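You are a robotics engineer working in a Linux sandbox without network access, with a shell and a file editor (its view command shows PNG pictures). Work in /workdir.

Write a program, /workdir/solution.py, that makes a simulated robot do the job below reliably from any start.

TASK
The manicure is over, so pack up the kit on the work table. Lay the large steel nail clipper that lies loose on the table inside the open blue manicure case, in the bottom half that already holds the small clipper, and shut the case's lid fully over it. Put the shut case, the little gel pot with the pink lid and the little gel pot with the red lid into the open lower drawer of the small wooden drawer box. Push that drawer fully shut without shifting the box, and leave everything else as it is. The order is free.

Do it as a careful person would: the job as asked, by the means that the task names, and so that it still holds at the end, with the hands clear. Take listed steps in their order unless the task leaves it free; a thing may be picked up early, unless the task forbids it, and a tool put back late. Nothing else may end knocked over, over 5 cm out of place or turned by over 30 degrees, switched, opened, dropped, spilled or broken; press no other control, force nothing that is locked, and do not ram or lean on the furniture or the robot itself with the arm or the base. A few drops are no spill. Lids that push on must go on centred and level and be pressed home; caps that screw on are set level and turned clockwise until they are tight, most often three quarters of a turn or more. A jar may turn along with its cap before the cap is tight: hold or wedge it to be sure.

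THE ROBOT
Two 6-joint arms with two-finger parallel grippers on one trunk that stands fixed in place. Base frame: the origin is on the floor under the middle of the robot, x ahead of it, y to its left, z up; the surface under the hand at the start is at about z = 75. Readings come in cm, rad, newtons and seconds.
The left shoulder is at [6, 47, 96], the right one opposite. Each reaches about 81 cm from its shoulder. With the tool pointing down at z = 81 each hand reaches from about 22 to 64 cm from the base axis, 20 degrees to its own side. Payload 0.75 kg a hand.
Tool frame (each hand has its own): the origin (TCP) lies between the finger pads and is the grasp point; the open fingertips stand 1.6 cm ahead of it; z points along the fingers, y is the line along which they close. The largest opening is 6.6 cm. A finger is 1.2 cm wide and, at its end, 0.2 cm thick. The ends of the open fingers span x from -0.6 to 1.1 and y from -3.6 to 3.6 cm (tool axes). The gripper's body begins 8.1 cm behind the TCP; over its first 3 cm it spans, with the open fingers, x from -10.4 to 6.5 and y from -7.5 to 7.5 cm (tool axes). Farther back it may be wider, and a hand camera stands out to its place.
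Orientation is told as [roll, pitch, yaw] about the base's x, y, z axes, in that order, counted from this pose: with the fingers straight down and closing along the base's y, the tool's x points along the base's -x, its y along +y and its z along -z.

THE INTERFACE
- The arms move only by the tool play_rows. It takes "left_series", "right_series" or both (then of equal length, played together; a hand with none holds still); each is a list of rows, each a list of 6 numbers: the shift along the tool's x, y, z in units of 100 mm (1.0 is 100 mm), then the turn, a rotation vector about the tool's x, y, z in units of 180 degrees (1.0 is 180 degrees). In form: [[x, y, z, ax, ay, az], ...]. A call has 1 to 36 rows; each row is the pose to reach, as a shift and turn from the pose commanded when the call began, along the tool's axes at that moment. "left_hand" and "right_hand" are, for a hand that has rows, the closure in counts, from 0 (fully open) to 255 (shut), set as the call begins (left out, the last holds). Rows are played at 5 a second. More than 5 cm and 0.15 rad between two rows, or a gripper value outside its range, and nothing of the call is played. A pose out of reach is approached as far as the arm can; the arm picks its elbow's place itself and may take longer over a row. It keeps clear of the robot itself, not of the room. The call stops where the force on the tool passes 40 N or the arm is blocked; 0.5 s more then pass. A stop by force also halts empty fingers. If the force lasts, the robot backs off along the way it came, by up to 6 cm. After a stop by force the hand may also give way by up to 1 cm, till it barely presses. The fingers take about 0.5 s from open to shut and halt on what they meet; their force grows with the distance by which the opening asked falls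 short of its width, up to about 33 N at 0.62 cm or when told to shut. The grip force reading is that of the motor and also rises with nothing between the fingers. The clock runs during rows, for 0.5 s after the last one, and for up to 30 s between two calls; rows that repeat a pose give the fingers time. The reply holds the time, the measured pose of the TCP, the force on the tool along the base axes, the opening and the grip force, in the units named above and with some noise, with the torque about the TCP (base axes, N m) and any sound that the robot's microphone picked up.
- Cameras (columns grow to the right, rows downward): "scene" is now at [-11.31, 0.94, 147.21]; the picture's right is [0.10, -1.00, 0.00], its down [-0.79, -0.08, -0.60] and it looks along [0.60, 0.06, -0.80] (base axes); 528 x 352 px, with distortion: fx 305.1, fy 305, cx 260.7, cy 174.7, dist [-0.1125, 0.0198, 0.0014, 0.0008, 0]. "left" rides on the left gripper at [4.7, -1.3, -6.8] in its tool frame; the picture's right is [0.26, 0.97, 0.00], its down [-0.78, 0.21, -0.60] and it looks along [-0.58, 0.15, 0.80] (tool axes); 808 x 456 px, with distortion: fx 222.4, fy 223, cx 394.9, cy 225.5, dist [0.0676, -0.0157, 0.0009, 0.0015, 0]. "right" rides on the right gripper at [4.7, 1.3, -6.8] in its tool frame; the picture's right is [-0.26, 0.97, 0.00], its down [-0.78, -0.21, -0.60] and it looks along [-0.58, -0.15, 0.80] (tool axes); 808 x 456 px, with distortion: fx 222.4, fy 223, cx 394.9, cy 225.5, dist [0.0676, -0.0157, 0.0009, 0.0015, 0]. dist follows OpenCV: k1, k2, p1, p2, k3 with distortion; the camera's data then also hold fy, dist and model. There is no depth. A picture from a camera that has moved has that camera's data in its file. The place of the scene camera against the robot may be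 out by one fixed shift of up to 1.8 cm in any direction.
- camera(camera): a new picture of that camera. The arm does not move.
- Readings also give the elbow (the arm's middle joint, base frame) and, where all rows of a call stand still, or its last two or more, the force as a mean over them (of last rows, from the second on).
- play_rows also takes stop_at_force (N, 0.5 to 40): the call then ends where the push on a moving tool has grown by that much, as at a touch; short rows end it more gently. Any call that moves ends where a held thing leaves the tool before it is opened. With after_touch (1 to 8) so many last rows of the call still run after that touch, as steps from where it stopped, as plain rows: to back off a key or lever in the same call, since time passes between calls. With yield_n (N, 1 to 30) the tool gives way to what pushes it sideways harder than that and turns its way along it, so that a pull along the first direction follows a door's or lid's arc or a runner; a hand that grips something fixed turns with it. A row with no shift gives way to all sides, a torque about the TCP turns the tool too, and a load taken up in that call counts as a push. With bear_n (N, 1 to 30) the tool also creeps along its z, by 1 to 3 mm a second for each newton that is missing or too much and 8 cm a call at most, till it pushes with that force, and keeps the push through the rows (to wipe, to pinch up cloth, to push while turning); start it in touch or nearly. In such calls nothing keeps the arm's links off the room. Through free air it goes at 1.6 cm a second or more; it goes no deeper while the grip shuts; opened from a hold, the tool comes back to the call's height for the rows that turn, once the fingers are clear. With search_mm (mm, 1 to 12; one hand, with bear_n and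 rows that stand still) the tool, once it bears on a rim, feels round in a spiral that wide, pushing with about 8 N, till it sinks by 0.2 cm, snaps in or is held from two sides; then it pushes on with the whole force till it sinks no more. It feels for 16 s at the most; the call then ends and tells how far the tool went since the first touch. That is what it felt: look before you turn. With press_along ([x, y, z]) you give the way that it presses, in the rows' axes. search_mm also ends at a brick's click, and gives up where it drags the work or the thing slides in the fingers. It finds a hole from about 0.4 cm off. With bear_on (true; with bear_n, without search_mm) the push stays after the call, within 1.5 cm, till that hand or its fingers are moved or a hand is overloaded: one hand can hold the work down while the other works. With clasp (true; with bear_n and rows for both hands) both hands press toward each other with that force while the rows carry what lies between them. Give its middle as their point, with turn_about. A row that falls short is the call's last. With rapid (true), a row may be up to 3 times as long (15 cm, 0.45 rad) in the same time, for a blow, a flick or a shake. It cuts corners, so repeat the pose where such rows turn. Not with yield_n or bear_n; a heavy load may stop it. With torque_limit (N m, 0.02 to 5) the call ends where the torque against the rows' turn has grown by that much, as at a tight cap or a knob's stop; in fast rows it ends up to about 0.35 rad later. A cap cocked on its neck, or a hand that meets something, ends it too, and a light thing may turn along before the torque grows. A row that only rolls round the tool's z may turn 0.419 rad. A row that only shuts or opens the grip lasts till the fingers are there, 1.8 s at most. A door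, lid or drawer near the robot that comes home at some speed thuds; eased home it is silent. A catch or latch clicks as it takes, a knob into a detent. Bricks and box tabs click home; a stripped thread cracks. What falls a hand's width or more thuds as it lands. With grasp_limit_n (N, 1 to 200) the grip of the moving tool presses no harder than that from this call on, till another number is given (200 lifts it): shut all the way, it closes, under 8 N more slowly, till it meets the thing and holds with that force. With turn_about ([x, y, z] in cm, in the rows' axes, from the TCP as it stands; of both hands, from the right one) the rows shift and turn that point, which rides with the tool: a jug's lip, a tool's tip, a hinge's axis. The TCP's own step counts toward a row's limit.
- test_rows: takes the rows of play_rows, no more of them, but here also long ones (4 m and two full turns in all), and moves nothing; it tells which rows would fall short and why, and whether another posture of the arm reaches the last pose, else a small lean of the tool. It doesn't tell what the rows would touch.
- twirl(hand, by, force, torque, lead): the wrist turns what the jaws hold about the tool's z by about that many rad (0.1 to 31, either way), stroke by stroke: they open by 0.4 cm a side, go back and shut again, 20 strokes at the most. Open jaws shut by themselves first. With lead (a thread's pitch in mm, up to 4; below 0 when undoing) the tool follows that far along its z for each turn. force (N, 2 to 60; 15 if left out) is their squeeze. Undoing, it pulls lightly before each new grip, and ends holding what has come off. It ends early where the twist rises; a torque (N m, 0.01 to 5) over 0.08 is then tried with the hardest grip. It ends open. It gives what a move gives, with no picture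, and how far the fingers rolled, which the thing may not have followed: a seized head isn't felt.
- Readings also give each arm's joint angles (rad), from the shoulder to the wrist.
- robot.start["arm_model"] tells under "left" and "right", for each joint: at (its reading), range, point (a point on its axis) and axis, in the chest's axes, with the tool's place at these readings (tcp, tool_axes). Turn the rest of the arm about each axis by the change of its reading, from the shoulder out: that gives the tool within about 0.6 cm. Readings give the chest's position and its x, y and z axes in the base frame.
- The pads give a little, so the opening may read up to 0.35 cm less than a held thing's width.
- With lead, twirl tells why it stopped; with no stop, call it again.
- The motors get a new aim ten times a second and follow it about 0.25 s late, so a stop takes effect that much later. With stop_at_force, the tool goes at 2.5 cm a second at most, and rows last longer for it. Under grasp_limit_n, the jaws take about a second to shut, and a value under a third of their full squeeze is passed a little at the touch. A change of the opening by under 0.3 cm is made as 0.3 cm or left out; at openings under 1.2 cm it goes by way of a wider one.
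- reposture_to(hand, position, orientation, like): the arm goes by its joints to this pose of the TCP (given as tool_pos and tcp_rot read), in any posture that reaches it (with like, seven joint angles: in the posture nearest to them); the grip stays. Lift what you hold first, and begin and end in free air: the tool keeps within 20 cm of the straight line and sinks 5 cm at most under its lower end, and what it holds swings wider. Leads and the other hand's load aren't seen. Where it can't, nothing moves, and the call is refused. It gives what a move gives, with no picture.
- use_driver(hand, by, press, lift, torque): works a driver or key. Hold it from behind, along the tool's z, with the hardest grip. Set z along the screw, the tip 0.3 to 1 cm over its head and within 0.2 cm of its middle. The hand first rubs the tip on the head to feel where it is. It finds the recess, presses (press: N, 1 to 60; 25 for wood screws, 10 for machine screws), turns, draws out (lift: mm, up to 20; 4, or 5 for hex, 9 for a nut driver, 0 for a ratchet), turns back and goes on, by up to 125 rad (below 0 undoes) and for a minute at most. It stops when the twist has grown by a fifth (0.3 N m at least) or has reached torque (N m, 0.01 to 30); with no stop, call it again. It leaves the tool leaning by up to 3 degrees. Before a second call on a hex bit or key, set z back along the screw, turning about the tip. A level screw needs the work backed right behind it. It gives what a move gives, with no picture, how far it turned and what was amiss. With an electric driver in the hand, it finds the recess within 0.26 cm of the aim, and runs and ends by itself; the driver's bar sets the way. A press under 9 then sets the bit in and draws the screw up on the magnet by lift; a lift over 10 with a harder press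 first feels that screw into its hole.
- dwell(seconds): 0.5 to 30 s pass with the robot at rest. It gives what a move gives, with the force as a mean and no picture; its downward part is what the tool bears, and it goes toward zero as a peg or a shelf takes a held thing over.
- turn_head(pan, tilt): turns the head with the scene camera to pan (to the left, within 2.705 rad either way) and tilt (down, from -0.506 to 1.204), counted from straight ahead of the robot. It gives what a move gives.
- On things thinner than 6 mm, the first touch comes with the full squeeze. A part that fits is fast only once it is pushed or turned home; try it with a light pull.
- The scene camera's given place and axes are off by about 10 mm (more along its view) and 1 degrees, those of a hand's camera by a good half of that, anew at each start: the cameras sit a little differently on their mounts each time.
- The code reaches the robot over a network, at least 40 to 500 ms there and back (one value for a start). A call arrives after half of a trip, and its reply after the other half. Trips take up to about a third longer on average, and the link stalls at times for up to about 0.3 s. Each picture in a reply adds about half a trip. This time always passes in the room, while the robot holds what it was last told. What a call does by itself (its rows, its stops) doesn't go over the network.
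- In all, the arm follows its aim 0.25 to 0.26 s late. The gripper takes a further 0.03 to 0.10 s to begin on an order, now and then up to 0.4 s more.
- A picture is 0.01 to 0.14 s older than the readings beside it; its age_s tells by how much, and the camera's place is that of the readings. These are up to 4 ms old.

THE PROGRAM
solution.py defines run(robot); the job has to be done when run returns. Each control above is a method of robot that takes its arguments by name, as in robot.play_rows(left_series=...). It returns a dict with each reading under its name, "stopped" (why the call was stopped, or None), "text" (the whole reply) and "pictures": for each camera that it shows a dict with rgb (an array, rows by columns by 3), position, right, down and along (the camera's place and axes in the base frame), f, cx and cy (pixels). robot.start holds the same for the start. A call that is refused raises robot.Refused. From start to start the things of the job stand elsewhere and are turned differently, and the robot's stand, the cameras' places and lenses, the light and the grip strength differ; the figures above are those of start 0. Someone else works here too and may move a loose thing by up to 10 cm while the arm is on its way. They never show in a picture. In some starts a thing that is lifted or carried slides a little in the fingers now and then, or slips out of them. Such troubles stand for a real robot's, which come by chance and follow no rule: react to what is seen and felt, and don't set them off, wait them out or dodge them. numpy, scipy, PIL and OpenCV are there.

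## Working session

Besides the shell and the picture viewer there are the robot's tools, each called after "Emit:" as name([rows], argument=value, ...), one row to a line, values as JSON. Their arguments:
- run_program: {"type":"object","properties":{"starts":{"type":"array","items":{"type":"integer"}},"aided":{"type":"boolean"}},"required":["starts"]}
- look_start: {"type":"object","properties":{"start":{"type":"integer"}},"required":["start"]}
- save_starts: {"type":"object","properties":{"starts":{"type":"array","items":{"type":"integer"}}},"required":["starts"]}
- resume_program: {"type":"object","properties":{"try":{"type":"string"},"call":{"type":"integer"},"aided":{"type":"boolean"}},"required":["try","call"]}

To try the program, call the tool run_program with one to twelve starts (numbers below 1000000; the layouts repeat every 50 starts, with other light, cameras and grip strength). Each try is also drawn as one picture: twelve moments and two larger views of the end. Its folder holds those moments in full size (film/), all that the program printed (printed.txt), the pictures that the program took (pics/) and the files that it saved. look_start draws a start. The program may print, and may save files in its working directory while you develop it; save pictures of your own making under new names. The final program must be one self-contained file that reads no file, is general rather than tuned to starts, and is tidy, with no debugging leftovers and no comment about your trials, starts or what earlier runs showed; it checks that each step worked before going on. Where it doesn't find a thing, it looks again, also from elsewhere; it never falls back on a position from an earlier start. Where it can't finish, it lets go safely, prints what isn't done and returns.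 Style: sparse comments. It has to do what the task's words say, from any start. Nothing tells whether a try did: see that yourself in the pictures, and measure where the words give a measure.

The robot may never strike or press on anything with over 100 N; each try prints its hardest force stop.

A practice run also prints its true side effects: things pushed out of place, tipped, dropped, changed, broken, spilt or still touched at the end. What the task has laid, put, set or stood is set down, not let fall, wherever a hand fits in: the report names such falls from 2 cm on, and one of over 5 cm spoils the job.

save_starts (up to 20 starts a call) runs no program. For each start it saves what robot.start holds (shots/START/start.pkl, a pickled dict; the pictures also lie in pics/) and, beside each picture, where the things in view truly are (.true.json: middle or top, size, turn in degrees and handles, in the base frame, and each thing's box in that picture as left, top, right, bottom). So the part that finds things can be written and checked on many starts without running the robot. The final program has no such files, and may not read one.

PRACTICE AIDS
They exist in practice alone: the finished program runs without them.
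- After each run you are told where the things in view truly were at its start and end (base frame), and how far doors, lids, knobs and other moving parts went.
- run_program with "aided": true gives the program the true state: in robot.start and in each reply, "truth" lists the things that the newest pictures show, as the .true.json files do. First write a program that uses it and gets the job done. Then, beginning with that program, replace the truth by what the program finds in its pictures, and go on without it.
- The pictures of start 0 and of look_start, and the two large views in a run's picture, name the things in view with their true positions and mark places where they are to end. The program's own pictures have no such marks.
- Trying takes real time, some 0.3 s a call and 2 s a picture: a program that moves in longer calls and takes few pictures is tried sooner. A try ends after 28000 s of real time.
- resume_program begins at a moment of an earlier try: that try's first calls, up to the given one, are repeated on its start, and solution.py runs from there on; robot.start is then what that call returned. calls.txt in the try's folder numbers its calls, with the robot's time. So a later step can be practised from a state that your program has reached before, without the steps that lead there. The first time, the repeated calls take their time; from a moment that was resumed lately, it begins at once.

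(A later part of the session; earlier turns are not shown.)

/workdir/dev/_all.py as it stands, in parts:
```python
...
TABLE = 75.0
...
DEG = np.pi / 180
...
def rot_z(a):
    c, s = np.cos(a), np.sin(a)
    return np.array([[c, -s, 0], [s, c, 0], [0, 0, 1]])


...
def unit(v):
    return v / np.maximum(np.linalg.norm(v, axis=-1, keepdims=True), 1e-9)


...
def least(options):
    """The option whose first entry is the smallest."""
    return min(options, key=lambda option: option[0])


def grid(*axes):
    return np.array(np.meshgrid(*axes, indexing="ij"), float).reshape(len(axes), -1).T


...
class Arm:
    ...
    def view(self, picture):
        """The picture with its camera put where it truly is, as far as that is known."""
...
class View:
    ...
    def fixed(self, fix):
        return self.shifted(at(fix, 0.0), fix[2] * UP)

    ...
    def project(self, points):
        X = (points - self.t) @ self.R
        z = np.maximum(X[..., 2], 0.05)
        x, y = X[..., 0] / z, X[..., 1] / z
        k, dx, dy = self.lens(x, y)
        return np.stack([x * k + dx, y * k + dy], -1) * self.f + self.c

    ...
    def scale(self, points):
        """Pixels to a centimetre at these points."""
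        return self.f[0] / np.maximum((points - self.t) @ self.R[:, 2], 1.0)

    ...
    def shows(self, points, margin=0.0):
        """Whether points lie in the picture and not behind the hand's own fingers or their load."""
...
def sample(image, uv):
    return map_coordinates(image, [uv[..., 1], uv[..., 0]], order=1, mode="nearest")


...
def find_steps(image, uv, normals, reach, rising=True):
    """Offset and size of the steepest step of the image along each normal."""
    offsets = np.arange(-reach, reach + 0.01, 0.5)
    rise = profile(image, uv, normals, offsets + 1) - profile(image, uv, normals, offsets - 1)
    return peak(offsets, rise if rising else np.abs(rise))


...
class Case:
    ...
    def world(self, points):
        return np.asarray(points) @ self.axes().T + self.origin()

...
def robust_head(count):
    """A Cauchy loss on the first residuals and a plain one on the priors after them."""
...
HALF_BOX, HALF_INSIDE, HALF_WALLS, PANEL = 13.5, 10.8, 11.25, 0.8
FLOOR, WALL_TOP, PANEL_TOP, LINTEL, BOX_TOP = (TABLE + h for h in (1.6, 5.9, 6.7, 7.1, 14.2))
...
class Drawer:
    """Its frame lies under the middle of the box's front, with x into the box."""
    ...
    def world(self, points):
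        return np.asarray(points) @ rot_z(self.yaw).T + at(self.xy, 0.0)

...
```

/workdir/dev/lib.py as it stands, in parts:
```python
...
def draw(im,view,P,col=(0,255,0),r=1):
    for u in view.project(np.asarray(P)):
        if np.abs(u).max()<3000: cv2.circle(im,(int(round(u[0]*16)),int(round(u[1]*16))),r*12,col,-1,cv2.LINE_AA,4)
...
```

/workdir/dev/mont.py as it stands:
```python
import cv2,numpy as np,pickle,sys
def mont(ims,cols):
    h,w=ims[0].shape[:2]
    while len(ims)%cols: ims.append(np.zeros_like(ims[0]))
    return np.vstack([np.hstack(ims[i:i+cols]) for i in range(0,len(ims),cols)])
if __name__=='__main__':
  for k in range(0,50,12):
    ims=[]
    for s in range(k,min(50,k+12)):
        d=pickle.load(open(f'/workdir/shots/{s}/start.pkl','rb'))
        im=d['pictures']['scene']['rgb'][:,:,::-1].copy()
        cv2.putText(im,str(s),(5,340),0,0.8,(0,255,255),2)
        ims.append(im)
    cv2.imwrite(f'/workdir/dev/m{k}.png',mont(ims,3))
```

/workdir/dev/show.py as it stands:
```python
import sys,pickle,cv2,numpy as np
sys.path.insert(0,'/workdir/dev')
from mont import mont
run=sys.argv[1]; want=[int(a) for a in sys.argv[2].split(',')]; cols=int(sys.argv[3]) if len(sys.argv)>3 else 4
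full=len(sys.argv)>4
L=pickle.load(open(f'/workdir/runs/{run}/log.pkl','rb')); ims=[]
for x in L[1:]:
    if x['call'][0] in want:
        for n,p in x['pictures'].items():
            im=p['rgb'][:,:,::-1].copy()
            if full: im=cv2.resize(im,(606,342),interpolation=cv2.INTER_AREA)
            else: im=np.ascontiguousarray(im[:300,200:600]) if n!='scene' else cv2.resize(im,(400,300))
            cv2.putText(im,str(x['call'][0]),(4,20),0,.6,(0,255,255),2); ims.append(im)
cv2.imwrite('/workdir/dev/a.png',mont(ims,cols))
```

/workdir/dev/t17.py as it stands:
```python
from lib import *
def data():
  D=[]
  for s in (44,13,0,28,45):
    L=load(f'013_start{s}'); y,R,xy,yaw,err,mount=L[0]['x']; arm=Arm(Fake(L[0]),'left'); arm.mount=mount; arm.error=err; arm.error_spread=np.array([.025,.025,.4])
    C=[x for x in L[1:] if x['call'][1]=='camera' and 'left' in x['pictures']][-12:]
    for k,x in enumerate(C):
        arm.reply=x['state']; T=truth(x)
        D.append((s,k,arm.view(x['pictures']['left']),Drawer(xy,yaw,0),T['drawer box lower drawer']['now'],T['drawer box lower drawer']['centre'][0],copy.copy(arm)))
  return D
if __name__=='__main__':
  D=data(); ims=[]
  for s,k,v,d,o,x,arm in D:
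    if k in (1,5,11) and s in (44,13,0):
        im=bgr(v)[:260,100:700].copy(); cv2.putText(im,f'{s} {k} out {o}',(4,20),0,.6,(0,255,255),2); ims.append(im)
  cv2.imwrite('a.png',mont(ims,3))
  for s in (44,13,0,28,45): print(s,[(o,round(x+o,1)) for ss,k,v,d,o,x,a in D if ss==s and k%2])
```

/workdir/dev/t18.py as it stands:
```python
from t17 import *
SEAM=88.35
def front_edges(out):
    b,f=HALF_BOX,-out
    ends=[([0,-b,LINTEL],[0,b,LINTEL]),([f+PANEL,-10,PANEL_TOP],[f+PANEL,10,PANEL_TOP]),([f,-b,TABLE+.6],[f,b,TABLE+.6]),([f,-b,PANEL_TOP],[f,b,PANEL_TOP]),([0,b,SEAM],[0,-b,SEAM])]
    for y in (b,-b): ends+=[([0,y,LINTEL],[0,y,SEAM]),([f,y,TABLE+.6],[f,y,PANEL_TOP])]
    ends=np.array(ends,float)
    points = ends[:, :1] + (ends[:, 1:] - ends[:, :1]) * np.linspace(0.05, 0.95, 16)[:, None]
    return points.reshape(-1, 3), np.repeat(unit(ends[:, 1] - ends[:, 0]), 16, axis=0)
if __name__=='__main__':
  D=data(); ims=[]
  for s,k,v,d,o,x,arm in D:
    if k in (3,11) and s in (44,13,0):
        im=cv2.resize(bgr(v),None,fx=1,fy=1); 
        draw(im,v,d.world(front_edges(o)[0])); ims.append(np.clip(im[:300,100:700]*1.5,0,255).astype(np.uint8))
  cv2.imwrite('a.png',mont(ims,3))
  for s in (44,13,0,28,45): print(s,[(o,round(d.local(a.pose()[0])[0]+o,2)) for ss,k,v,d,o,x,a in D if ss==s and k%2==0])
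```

View /workdir/dev/a.png

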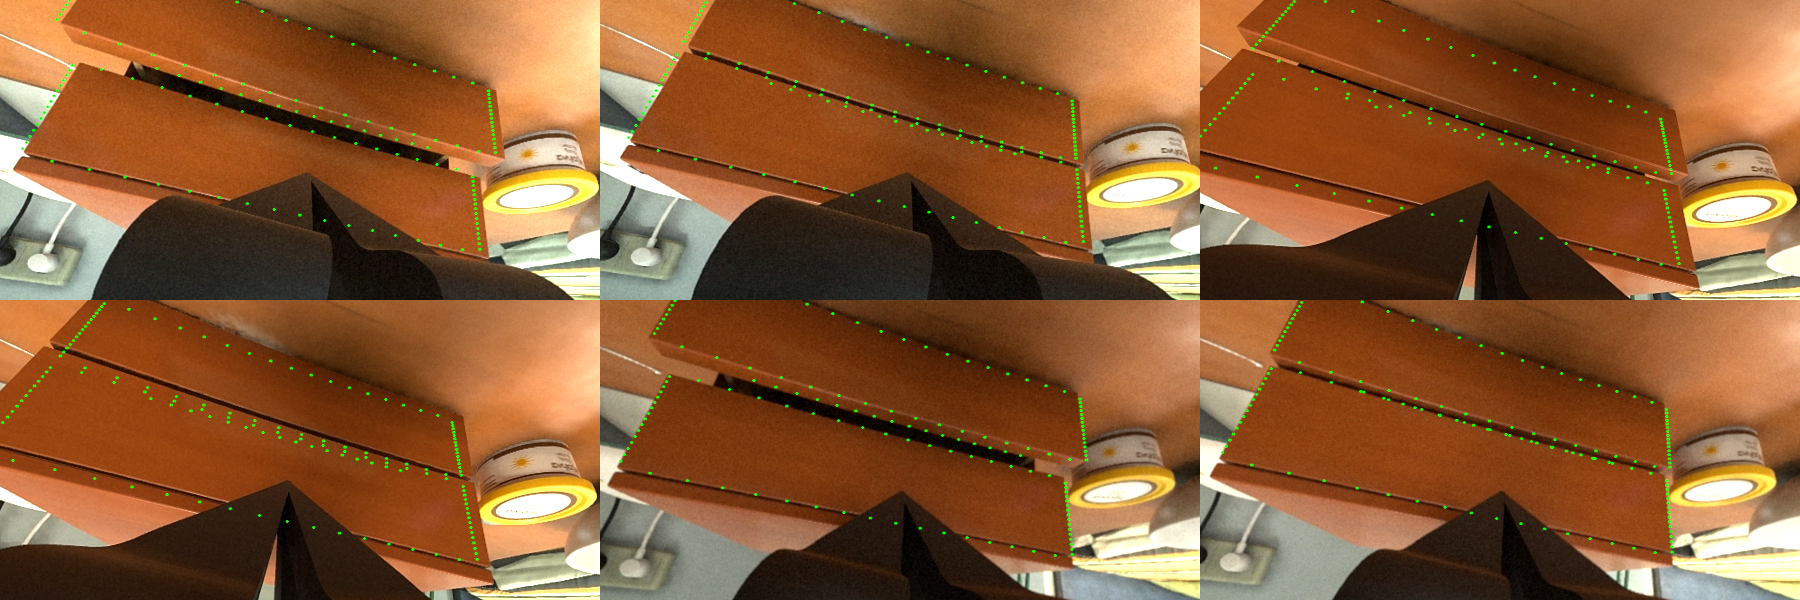

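```bash
cd /workdir/dev; cat > t19.py <<'E'
from t18 import *
import time
def front_edges(out):
    b,f=HALF_BOX,-out
    ends=[([0,-b,LINTEL],[0,b,LINTEL]),([0,b,SEAM],[0,-b,SEAM])]+[([0,y,LINTEL],[0,y,SEAM]) for y in (b,-b)]
    ends+=[([f+PANEL,10,PANEL_TOP],[f+PANEL,-10,PANEL_TOP]),([f,-b,TABLE+.6],[f,b,TABLE+.6]),([f,-b,PANEL_TOP],[f,b,PANEL_TOP])]+[([f,y,TABLE+.6],[f,y,PANEL_TOP]) for y in (b,-b)]
    ends=np.array(ends,float)
    points = ends[:, :1] + (ends[:, 1:] - ends[:, :1]) * np.linspace(0.05, 0.95, 16)[:, None]
    return points.reshape(-1, 3), np.repeat(unit(ends[:, 1] - ends[:, 0]), 16, axis=0)
def fit_front(view,guess,outs,skip=()):
    light=np.log(view.smooth[...,1]+8)
    idx=np.arange(144)//16; signed=np.isin(idx,[0,1,4])
    def strength(drawer,shifts,part,gap=3):
        local,tang=front_edges(drawer.out); P=drawer.world(local); use=part&view.shows(P,1.0)
        n=view.normals(P[use],tang[use]@rot_z(drawer.yaw).T)[1]; uv=view.project(P[use]+shifts[:,None])
        step=sample(light,uv+gap*n)-sample(light,uv-gap*n)
        return np.where(signed[use],np.clip(step,-.3,1),np.minimum(abs(step),.3)).sum(1)
    shifts=grid(np.arange(-2.4,2.41,.15),np.arange(-1.8,1.81,.2),[0]); opts=[]
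    for yaw in guess.yaw+np.arange(-4,4.1,1)*DEG:
        s=strength(replace(guess,yaw=yaw),shifts,np.isin(idx,[0,2,3])); opts.append((-s.max(),replace(guess,yaw=yaw,xy=guess.xy+shifts[s.argmax(),:2])))
    d=least(opts)[1]
    x=np.r_[d.xy,d.yaw,0,0,0,0]; start=x.copy(); spread=np.r_[5,5,.3,1,view.spread]
    for reach,whole in ((.6,0),(.3,0),(.3,1),(.2,1),(.15,1)):
        drawer,seen=Drawer(x[:2],*x[2:4]),view.fixed(x[4:])
        if whole and reach==.3:
            v0=view; view=seen
            x[3]=start[3]=max(outs,key=lambda o:strength(replace(drawer,out=o),np.zeros((1,3)),(idx>3)&((idx!=4)|(o>.7)),1.5)[0]); view=v0; drawer=replace(drawer,out=x[3])
        local,tang=front_edges(drawer.out); P=drawer.world(local)
        use=seen.shows(P,.4)&((idx<4)|bool(whole))&((idx!=4)|(drawer.out>.7))&~np.isin(idx,skip)
        uv,normals=seen.normals(P[use],tang[use]@rot_z(drawer.yaw).T); scale=seen.scale(P[use]); r=np.ceil(reach*np.median(scale))
        a=find_steps(light,uv,normals,r,True); b=find_steps(light,uv,normals,r,False); offset,size=np.where(signed[use],a,b)
        found,weight=uv+offset[:,None]*normals,np.clip((size-.03)/.08,0,1); noise=.3+.03*scale
        def misfit(x):
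            t=Drawer(x[:2],*x[2:4]); gap=((view.fixed(x[4:]).project(t.world(front_edges(t.out)[0][use]))-found)*normals).sum(1)
            return np.r_[gap*weight/noise,3*(x-start)/spread]
        result=least_squares(misfit,x,x_scale=spread,max_nfev=12,loss=robust_head(use.sum())); x=result.x
    good=weight*(abs(result.fun[:use.sum()])<1.8)
    res=[np.median((result.fun[:use.sum()]*noise)[idx[use]==i]) if (idx[use]==i).any() else np.nan for i in range(9)]
    return Drawer(x[:2],*x[2:4],score=good.sum()/(use.sum()+20)),x[4:],np.array(res)
if __name__=='__main__':
  D=data(); ims=[]
  for s,k,v,d,o,x,arm in D:
    if k%2:
        t=time.time(); f,fix,res=fit_front(v,d,np.arange(0,4.5,.1)); print(s,k,o,'err %.2f'%(f.out-o),f.xy,round(f.yaw/DEG,1),round(f.score,2),fix,np.round(res,1),round(time.time()-t,1))
        if k in (3,11) and s in (44,13,0):
          im=bgr(v); draw(im,v.fixed(fix),f.world(front_edges(f.out)[0])); ims.append(np.clip(im[:300,100:700]*1.5,0,255).astype(np.uint8))
  cv2.imwrite('a.png',mont(ims,3))
E
python3 t19.py
```

```text
44 1 3.3 err -1.83 [64.6  19.67] -4.5 0.43 [0.01 0.01 0.61] [-0.   0.   0.   0.   0.4  1.3  0.1  0.1  nan] 0.1
44 3 1.69 err -1.01 [66.08 20.19] -4.2 0.52 [ 0.   -0.    0.23] [ 0.   0.2  0.  -0.   nan -1.   0.1  0.1 -0.1] 0.1
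44 5 1.08 err -0.15 [66.69 19.23] -3.1 0.54 [-0.01 -0.01  0.08] [-1.4 -0.   0.1 -0.2  0.  -0.6  1.3 -0.   0.2] 0.1
44 7 0.52 err -0.09 [66.67 19.26] -3.2 0.68 [-0.01 -0.    0.05] [-0.2  0.4  0.  -0.1  nan -1.5  1.3 -0.1  0.1] 0.1
44 9 0.18 err -0.06 [66.66 19.25] -3.2 0.59 [-0.01  0.    0.06] [-0.1  0.1  0.  -0.   nan -0.9  3.3 -0.  -0. ] 0.1
44 11 0.0 err -0.08 [66.67 19.28] -3.3 0.66 [-0.01  0.    0.06] [-0.2 -0.3  0.1 -0.1  nan -0.3  3.  -0.  -0.1] 0.1
13 1 2.39 err -1.69 [44.7  10.28] -3.0 0.4 [ 0.   -0.02  0.09] [-0.   0.   0.   0.   0.  -0.7  0.2  0.   nan] 0.1
13 3 0.75 err -0.03 [46.06  9.31] -2.0 0.62 [-0.02 -0.   -0.01] [-0.4  0.2  0.2 -0.1  0.   0.6  0.9 -0.2  0.3] 0.1
13 5 0.3 err -0.04 [46.06  9.26] -1.7 0.62 [-0.02 -0.01  0.  ] [-0.7 -0.4  0.1 -0.2  nan -0.6  3.  -0.1  0.1] 0.1
13 7 0.0 err -0.07 [46.1   9.39] -2.1 0.62 [-0.02 -0.01  0.02] [-0.6 -0.3  0.2 -0.1  nan -0.   2.8 -0.2  0.1] 0.1
13 9 0.0 err -0.07 [46.21  9.34] -2.0 0.62 [-0.02 -0.01  0.01] [-0.4 -0.4  0.1 -0.1  nan -1.1  2.9 -0.1 -0.1] 0.1
13 11 0.0 err -0.06 [46.33  9.33] -1.9 0.62 [-0.02 -0.01  0.03] [-0.7 -0.4  0.1 -0.1  nan -0.2  3.  -0.1  0. ] 0.1
0 1 3.44 err -0.36 [54.34 10.17] -4.1 0.43 [0.   0.   0.31] [-0.   0.1  0.1  0.   0.   0.3  0.  -0.   nan] 0.1
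0 3 1.64 err -0.11 [55.77 11.32] 3.6 0.44 [ 0.01 -0.01  0.24] [-0.1  0.   0.  -0.1 -0.3  0.1 -0.   0.   0.3] 0.1
0 5 1.32 err -0.84 [55.85 11.27] 3.6 0.5 [ 0.01 -0.01 -0.01] [-0.1 -0.7  0.  -0.   nan -0.3  0.1  0.  -0.2] 0.1
0 7 0.94 err -0.53 [55.77 11.42] 3.3 0.53 [ 0.01 -0.01 -0.31] [-0.1 -1.2  0.   0.   nan -0.3 -0.1  0.1  0. ] 0.1
0 9 0.68 err -0.12 [56.04  9.8 ] 3.9 0.53 [ 0.01 -0.01 -0.29] [-0.3 -0.3  0.1  0.   nan -0.1  2.6 -0.1  0. ] 0.1
0 11 0.33 err -0.04 [55.76 11.35] 3.5 0.47 [ 0.01 -0.   -0.37] [-0.3  0.2 -0.  -0.2  nan  2.2  1.4 -0.2  0.4] 0.1
28 1 2.39 err -1.70 [44.8  20.52] -2.6 0.38 [-0.01 -0.01  0.02] [-0.1 -0.   0.   0.   nan -0.2  0.2  0.  -0.2] 0.1
28 3 0.96 err -0.04 [46.1  19.23] -3.6 0.52 [ 0.   -0.01 -0.17] [-1.7 -1.   0.1 -0.   0.  -1.6  1.7 -0.1 -0. ] 0.1
28 5 0.44 err -0.05 [46.09 19.01] -2.9 0.62 [ 0.   -0.01 -0.19] [-0.4 -0.3  0.1 -0.1  nan -0.9  3.1  0.   0.1] 0.1
28 7 0.13 err -0.03 [46.08 19.13] -3.2 0.56 [ 0.   -0.   -0.19] [-2.3 -0.1  0.1 -0.   nan -0.7  2.8 -0.1 -0. ] 0.1
28 9 0.0 err -0.05 [46.09 19.04] -3.0 0.67 [ 0.   -0.01 -0.13] [-0.4 -1.1  0.  -0.1  nan -0.3  2.9 -0.   0.1] 0.1
28 11 0.0 err -0.05 [46.24 19.04] -3.0 0.66 [ 0.   -0.01 -0.13] [-0.3 -1.2 -0.  -0.1  nan -0.9  3.1 -0.   0. ] 0.1
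45 1 2.68 err -1.24 [59.33 16.38] -0.5 0.28 [0.01 0.   0.19] [-0.  0.  0.  0.  0.  0.  0.  0. nan] 0.1
45 3 1.18 err -0.50 [61.02 14.89] -0.1 0.51 [-0.   -0.01  0.24] [-0.1  0.   0.  -0.1  nan -0.7  0.3  0.   nan] 0.1
45 5 0.85 err -0.12 [61.28 14.65] -0.1 0.59 [ 0.   -0.01  0.08] [-0.4 -0.5  0.2 -0.   0.  -1.6  0.5 -0.1  nan] 0.1
45 7 0.59 err -0.05 [61.24 14.69] -0.3 0.64 [ 0.   -0.01  0.05] [-0.3  0.2 -0.1 -0.1  nan -2.3  0.4 -0.   1.1] 0.1
45 9 0.22 err -0.07 [61.28 14.74] -0.3 0.69 [ 0.   -0.01  0.04] [-0.4  0.1  0.  -0.2  nan -2.   0.6  0.   0.6] 0.1
45 11 0.0 err -0.05 [61.26 14.76] -0.4 0.62 [ 0.01 -0.01  0.12] [-0.3 -0.6  0.1 -0.2  nan -0.1  3.1 -0.   0.1] 0.1
```

```bash
cd /workdir/dev; sed -i 's/ends=\[(\[0,-b,LINTEL\],\[0,b,LINTEL\]),(\[0,b,SEAM\],\[0,-b,SEAM\])\]/ends=[([0,b,LINTEL],[0,-b,LINTEL]),([0,-b,SEAM],[0,b,SEAM])]/; s/(\[f+PANEL,10,PANEL_TOP\],\[f+PANEL,-10,PANEL_TOP\])/([f+PANEL,-10,PANEL_TOP],[f+PANEL,10,PANEL_TOP])/' t19.py; python3 t19.py
```

```text
44 1 3.3 err 0.17 [66.93 18.85] -3.4 0.46 [-0.01  0.    0.07] [-0.   1.8 -0.  -0.   2.8 -0.3 -0.3  0.1 -2.8] 0.1
44 3 1.69 err 0.03 [66.61 19.28] -3.4 0.63 [-0.01  0.01 -0.11] [-0.2 -0.2 -0.   0.1  2.6 -1.7 -0.4  0.1 -0.5] 0.1
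44 5 1.08 err 0.01 [66.59 19.27] -3.3 0.61 [-0.01  0.01 -0.07] [-0.2 -0.1 -0.   0.1  2.6 -1.8 -0.6  0.  -0.2] 0.1
44 7 0.52 err 0.01 [66.61 19.25] -3.2 0.67 [-0.01  0.01 -0.07] [-0.4 -0.3 -0.1  0.1  nan -2.1  1.5  0.1 -0.2] 0.1
44 9 0.18 err -0.05 [66.64 19.3 ] -3.5 0.68 [-0.01  0.   -0.18] [ 0.  -1.1 -0.  -0.1  nan -1.2  2.5  0.   0.1] 0.1
44 11 0.0 err 0.40 [66.6  19.24] -3.3 0.47 [-0.01  0.01 -0.09] [-0.1 -0.3 -0.  -0.   nan  0.7 -0.  -0.1  0. ] 0.1
13 1 2.39 err 0.04 [46.05  9.3 ] -1.9 0.65 [-0.02 -0.   -0.16] [-0.1 -0.7 -0.1 -0.   2.8 -0.5 -0.3  0.   nan] 0.1
13 3 0.75 err -0.01 [46.07  9.32] -2.0 0.67 [-0.02 -0.   -0.17] [-0.1 -0.6  0.  -0.   1.7 -0.6 -1.  -0.  -0. ] 0.1
13 5 0.3 err -0.03 [46.06  9.36] -2.0 0.78 [-0.02 -0.01 -0.2 ] [-0.1 -1.   0.   0.   nan -0.6  1.   0.  -0. ] 0.1
13 7 0.0 err 0.72 [46.01  9.39] -2.1 0.53 [-0.02  0.   -0.1 ] [-0.  -0.1  0.   0.1  0.   1.8 -0.   0.   0. ] 0.1
13 9 0.0 err 0.27 [46.13  9.3 ] -1.9 0.53 [-0.02  0.   -0.14] [-0.  -0.2  0.  -0.   nan -0.8  0.   0.   0. ] 0.1
13 11 0.0 err 0.34 [46.26  9.31] -1.9 0.52 [-0.02  0.   -0.12] [-0.  -0.1  0.   0.   nan  0.1  0.   0.   0. ] 0.1
0 1 3.44 err 0.05 [56.57 10.78] 3.3 0.67 [0.01 0.   0.09] [-0.1  0.1 -0.   0.1  3.  -0.5 -0.5  0.1 -0.5] 0.1
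0 3 1.64 err 0.00 [56.55 10.8 ] 3.1 0.64 [ 0.02 -0.    0.05] [-0.  -0.1  0.   0.   2.5 -0.8 -0.7  0.1 -0.1] 0.1
0 5 1.32 err -0.01 [56.59 10.74] 3.2 0.64 [ 0.02 -0.01  0.06] [ 0.  -0.1  0.  -0.1  2.4 -0.5 -1.   0.   0.1] 0.1
0 7 0.94 err -0.06 [56.61 10.79] 3.1 0.63 [ 0.02 -0.01  0.  ] [ 0.3 -0.6  0.  -0.1  1.5 -0.4  0.7 -0.   0.4] 0.1
0 9 0.68 err -0.01 [56.58 10.79] 3.0 0.66 [ 0.02 -0.    0.07] [-0.  -0.2 -0.  -0.1  nan -0.7  1.3  0.  -0.1] 0.1
0 11 0.33 err -0.03 [56.58 10.77] 3.2 0.7 [ 0.02 -0.01  0.03] [ 0.  -0.5 -0.  -0.2  nan -1.5  1.2  0.   0.2] 0.1
28 1 2.39 err 0.03 [46.05 19.03] -2.9 0.66 [ 0.    0.   -0.31] [-0.3 -0.2 -0.1  0.   2.4 -0.5 -0.5  0.1 -0.2] 0.1
28 3 0.96 err -0.05 [46.49 19.56] -3.3 0.51 [ 0.01 -0.01 -0.19] [ 0.2  0.7  0.2  0.   1.  -0.7 -0.3 -0.   0. ] 0.1
28 5 0.44 err -0.03 [46.07 19.02] -2.9 0.77 [-0.   -0.   -0.39] [-0.1 -0.8 -0.1 -0.1  nan -0.8  1.1  0.   0.1] 0.1
28 7 0.13 err 0.44 [46.05 18.99] -2.8 0.49 [-0.    0.   -0.33] [-0.1 -0.2 -0.   0.1  nan  0.1  0.   0.   0. ] 0.1
28 9 0.0 err 0.22 [46.07 18.98] -2.8 0.52 [-0.   -0.   -0.36] [-0.1 -0.2 -0.1  0.   nan -0.3  0.2 -0.   0. ] 0.1
28 11 0.0 err 0.12 [46.2  19.17] -3.4 0.6 [ 0.01  0.   -0.31] [-0.2 -0.1 -0.1 -0.   nan -2.2  0.   0.2  0. ] 0.1
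45 1 2.68 err 0.04 [61.21 14.74] -0.4 0.63 [ 0.01  0.   -0.07] [-0.1 -1.  -0.1 -0.1  3.  -1.4 -0.4  0.1  nan] 0.1
45 3 1.18 err 0.03 [61.19 14.77] -0.4 0.61 [ 0.    0.   -0.05] [-0.1 -0.2 -0.  -0.   3.  -0.7 -0.4  0.1  nan] 0.1
45 5 0.85 err 0.01 [61.22 14.72] -0.4 0.59 [ 0.   -0.   -0.03] [ 0.   0.1 -0.1 -0.   2.8 -0.4 -0.5  0.1 -0.2] 0.1
45 7 0.59 err 0.05 [61.2  14.76] -0.5 0.68 [ 0.    0.   -0.03] [-0.5 -0.1 -0.1  0.   nan -2.3 -0.3  0.2 -1. ] 0.1
45 9 0.22 err -0.07 [61.25 14.67] -0.2 0.71 [-0.   -0.01 -0.13] [ 0.1 -0.5 -0.  -0.1  nan -3.6  0.4  0.   1.5] 0.1
45 11 0.0 err 0.27 [61.21 14.75] -0.5 0.53 [ 0.    0.   -0.06] [ 0.1 -0.1  0.   0.1  nan  0.1  0.   0.   0. ] 0.1
```

View /workdir/dev/a.png

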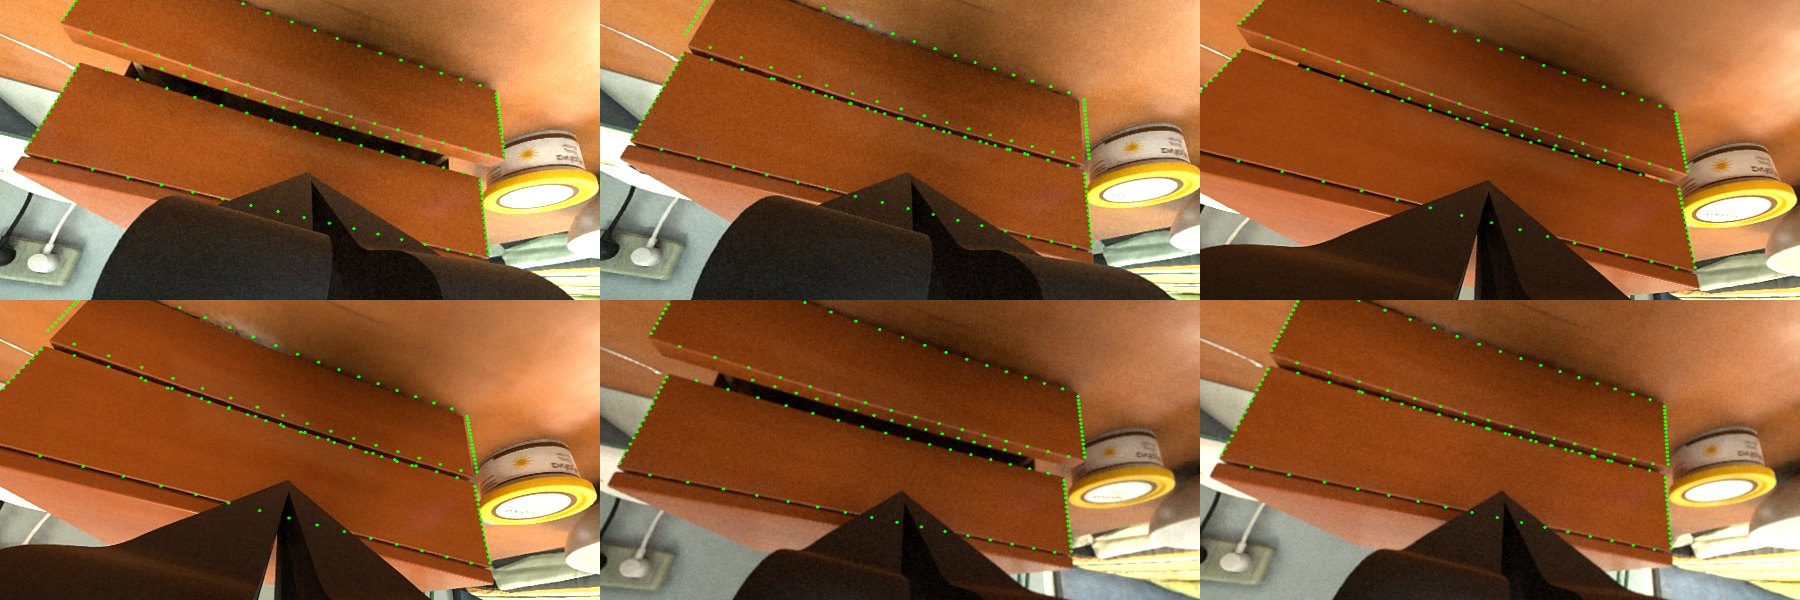

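```bash
cd /workdir/dev; sed -i 's/(idx>3)&((idx!=4)|(o>.7))/(idx>3)\&(idx!=6)\&((idx!=4)|(o>.9))/; s/(drawer.out>.7))/(drawer.out>.9))/; s/f+PANEL,-10,PANEL_TOP\],\[f+PANEL,10,PANEL_TOP/f+PANEL,-10,PANEL_TOP+.25],[f+PANEL,10,PANEL_TOP+.25/; s/np.arange(0,4.5,.1))/np.arange(0,4.5,.1),(6,))/; s/SEAM=88.35//' t19.py; python3 t19.py | cut -c1-130
```

```text
44 1 3.3 err 0.08 [66.57 19.28] -3.6 0.74 [-0.01  0.02 -0.07] [-0.3 -0.7 -0.1 -0.  -0.2 -0.1  nan  0.2 -1.9] 0.1
44 3 1.69 err 0.05 [66.6  19.29] -3.4 0.72 [-0.01  0.01 -0.09] [-0.3 -0.1 -0.   0.1 -0.2 -2.5  nan  0.1 -0.8] 0.1
44 5 1.08 err 0.02 [66.58 19.3 ] -3.4 0.73 [-0.01  0.01 -0.06] [-0.3  0.  -0.   0.1 -0.1 -1.6  nan  0.  -0.4] 0.1
44 7 0.52 err 0.06 [66.59 19.39] -3.7 0.65 [-0.01  0.01 -0.08] [-0.2 -0.7 -0.1 -0.1  nan -3.4  nan  0.1  0. ] 0.1
44 9 0.18 err 0.35 [66.59 19.3 ] -3.5 0.59 [-0.01  0.01 -0.11] [-0.  -0.4  0.   0.   nan  0.2  nan -0.   0. ] 0.1
44 11 0.0 err 0.93 [66.6  19.26] -3.3 0.59 [-0.01  0.01 -0.08] [-0.1 -0.4 -0.1 -0.  -0.1  0.3  nan  0.   0. ] 0.1
13 1 2.39 err 0.07 [46.03  9.33] -2.0 0.76 [-0.02  0.   -0.13] [-0.2 -0.6 -0.1 -0.  -0.  -0.3  nan  0.1  nan] 0.1
13 3 0.75 err 0.01 [46.06  9.32] -2.0 0.75 [-0.02 -0.   -0.14] [-0.2 -0.1  0.   0.1  nan -0.4  nan -0.  -0.3] 0.1
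13 5 0.3 err 0.92 [45.99  9.4 ] -2.2 0.59 [-0.02  0.   -0.13] [-0.  -0.1  0.   0.1  0.   0.3  nan  0.   0. ] 0.1
13 7 0.0 err 0.93 [46.    9.48] -2.3 0.6 [-0.01  0.01 -0.08] [-0.1  0.  -0.1  0.1 -0.2  0.5  nan  0.   0. ] 0.1
13 9 0.0 err 0.93 [46.13  9.32] -2.0 0.59 [-0.02  0.   -0.13] [-0.1 -0.2  0.  -0.  -0.   0.   nan  0.   0. ] 0.1
13 11 0.0 err 0.95 [46.27  9.34] -2.0 0.6 [-0.02  0.   -0.13] [-0.  -0.5  0.1  0.   0.1  0.   nan  0.   0. ] 0.1
0 1 3.44 err 0.07 [56.56 10.79] 3.3 0.77 [0.02 0.   0.12] [-0.1  0.3 -0.1  0.1 -0.3 -0.4  nan  0.1 -0.9] 0.1
0 3 1.64 err 0.03 [56.54 10.79] 3.1 0.77 [0.02 0.   0.09] [-0.1  0.3 -0.   0.1 -0.2 -0.8  nan  0.2 -0.4] 0.1
0 5 1.32 err 0.03 [56.57 10.76] 3.2 0.77 [ 0.02 -0.    0.1 ] [-0.   0.3 -0.   0.  -0.2 -0.4  nan  0.1 -0.2] 0.1
0 7 0.94 err 0.03 [56.57 10.77] 3.2 0.73 [ 0.02 -0.    0.11] [-0.   0.5  0.   0.  -0.2 -2.9  nan  0.1 -0.2] 0.1
0 9 0.68 err 0.01 [56.57 10.77] 3.1 0.75 [ 0.02 -0.    0.09] [-0.2 -0.1 -0.   0.   nan -0.2  nan  0.  -0.1] 0.1
0 11 0.33 err 0.60 [56.54 10.74] 3.3 0.57 [0.01 0.   0.09] [ 0.1  0.   0.   0.  -0.4  0.2  nan -0.2  0. ] 0.1
28 1 2.39 err 0.05 [46.04 19.06] -3.0 0.77 [ 0.    0.   -0.29] [-0.4  0.2 -0.1  0.1 -0.2 -0.4  nan  0.1 -0.9] 0.1
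28 3 0.96 err 0.08 [46.33 19.61] -3.9 0.54 [ 0.01 -0.01 -0.2 ] [-0.2  0.4 -0.1  0.  -0.  -1.3  nan  0.2  0. ] 0.1
28 5 0.44 err 0.01 [46.05 19.02] -2.9 0.74 [ 0.    0.   -0.34] [-0.2 -0.1 -0.1  0.   nan -0.6  nan  0.1 -0.1] 0.1
28 7 0.13 err 0.93 [46.02 19.11] -3.2 0.55 [ 0.    0.01 -0.29] [-0.1  0.1 -0.1  0.1 -0.3  1.2  nan  0.   0. ] 0.1
28 9 0.0 err 0.96 [46.05 19.01] -2.9 0.56 [ 0.    0.   -0.33] [-0.1  0.  -0.   0.  -0.   0.   nan  0.   0. ] 0.1
28 11 0.0 err 0.95 [46.2 19. ] -2.9 0.56 [ 0.    0.   -0.33] [-0.1 -0.1 -0.  -0.  -0.   0.   nan  0.   0. ] 0.1
45 1 2.68 err 0.09 [61.19 14.79] -0.6 0.75 [ 0.01  0.   -0.03] [-0.2 -0.8 -0.2 -0.  -0.2 -1.4  nan  0.2  nan] 0.1
45 3 1.18 err 0.06 [61.18 14.81] -0.6 0.71 [ 0.01  0.   -0.03] [-0.1 -0.2 -0.1 -0.  -0.1 -2.7  nan  0.1  nan] 0.1
45 5 0.85 err 0.03 [61.22 14.75] -0.4 0.66 [ 0.01 -0.   -0.02] [-0.1 -0.  -0.1 -0.1  nan -2.4  nan  0.1  nan] 0.1
45 7 0.59 err 0.02 [61.21 14.73] -0.4 0.66 [ 0.    0.   -0.07] [-0.2 -0.3 -0.1  0.   nan -3.4  nan  0.1 -0.2] 0.1
45 9 0.22 err 0.90 [61.22 14.73] -0.3 0.51 [ 0.    0.   -0.07] [-0.1 -0.1 -0.   0.1  2.9  0.   nan  0.   nan] 0.1
45 11 0.0 err 0.93 [61.21 14.72] -0.3 0.59 [ 0.    0.   -0.06] [-0.  -0.1  0.   0.1 -0.   0.3  nan  0.   nan] 0.1
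```

```bash
cd /workdir/dev; cat > t20.py <<'E'
from t19 import *
D=data()
for name,f in [('multi',lambda v,d:max((fit_front(v,d,np.arange(a,b,.1),(6,))[0] for a,b in ((0,.85),(1,4.5))),key=lambda r:r.score)),
               ('ends',lambda v,d:max((fit_front(v,d,[o],(4,5,6))[0] for o in np.arange(0,4,.3)),key=lambda r:r.score)),
               ('ends+b',lambda v,d:max((fit_front(v,d,[o],(4,6))[0] for o in np.arange(0,4,.3)),key=lambda r:r.score))]:
    R=[(f(v,d),o) for s,k,v,d,o,x,arm in D if k%2]
    print(name); print(np.array([r.out-o for r,o in R]).reshape(5,6)); print(np.array([r.score for r,o in R]).reshape(5,6).min(1))
E
python3 t20.py
```

```text
multi
[[ 0.08  0.05  0.02  0.   -0.    0.  ]
 [ 0.07  0.01  0.01  0.01  0.01  0.01]
 [ 0.07  0.03  0.03  0.03  0.01  0.01]
 [ 0.05  0.08  0.01  0.02  0.01  0.01]
 [ 0.09  0.06  0.03  0.02  0.01  0.01]]
[0.7  0.72 0.72 0.54 0.66]
ends
[[ 0.16  0.01 -0.    0.01 -0.    0.01]
 [ 0.06  0.02  0.01  0.02  0.02  0.01]
 [ 0.02  0.01  0.    0.    0.01  0.01]
 [ 0.03  0.03  0.01  0.03  0.01  0.01]
 [ 0.02  0.01  0.01  0.01  0.01  0.01]]
[0.61 0.74 0.74 0.48 0.71]
ends+b
[[0.37 0.02 0.   0.01 0.   0.  ]
 [0.06 0.01 0.01 0.01 0.01 0.01]
 [0.03 0.01 0.01 0.01 0.01 0.01]
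 [0.03 0.45 0.01 0.02 0.01 0.01]
 [0.04 0.14 0.15 0.01 0.01 0.01]]
[0.59 0.73 0.69 0.53 0.66]
```

```bash
cd /workdir/dev; python3 show.py 012_start1 84,96,100,106,117,138 3 full
```

```text
(no output)
```

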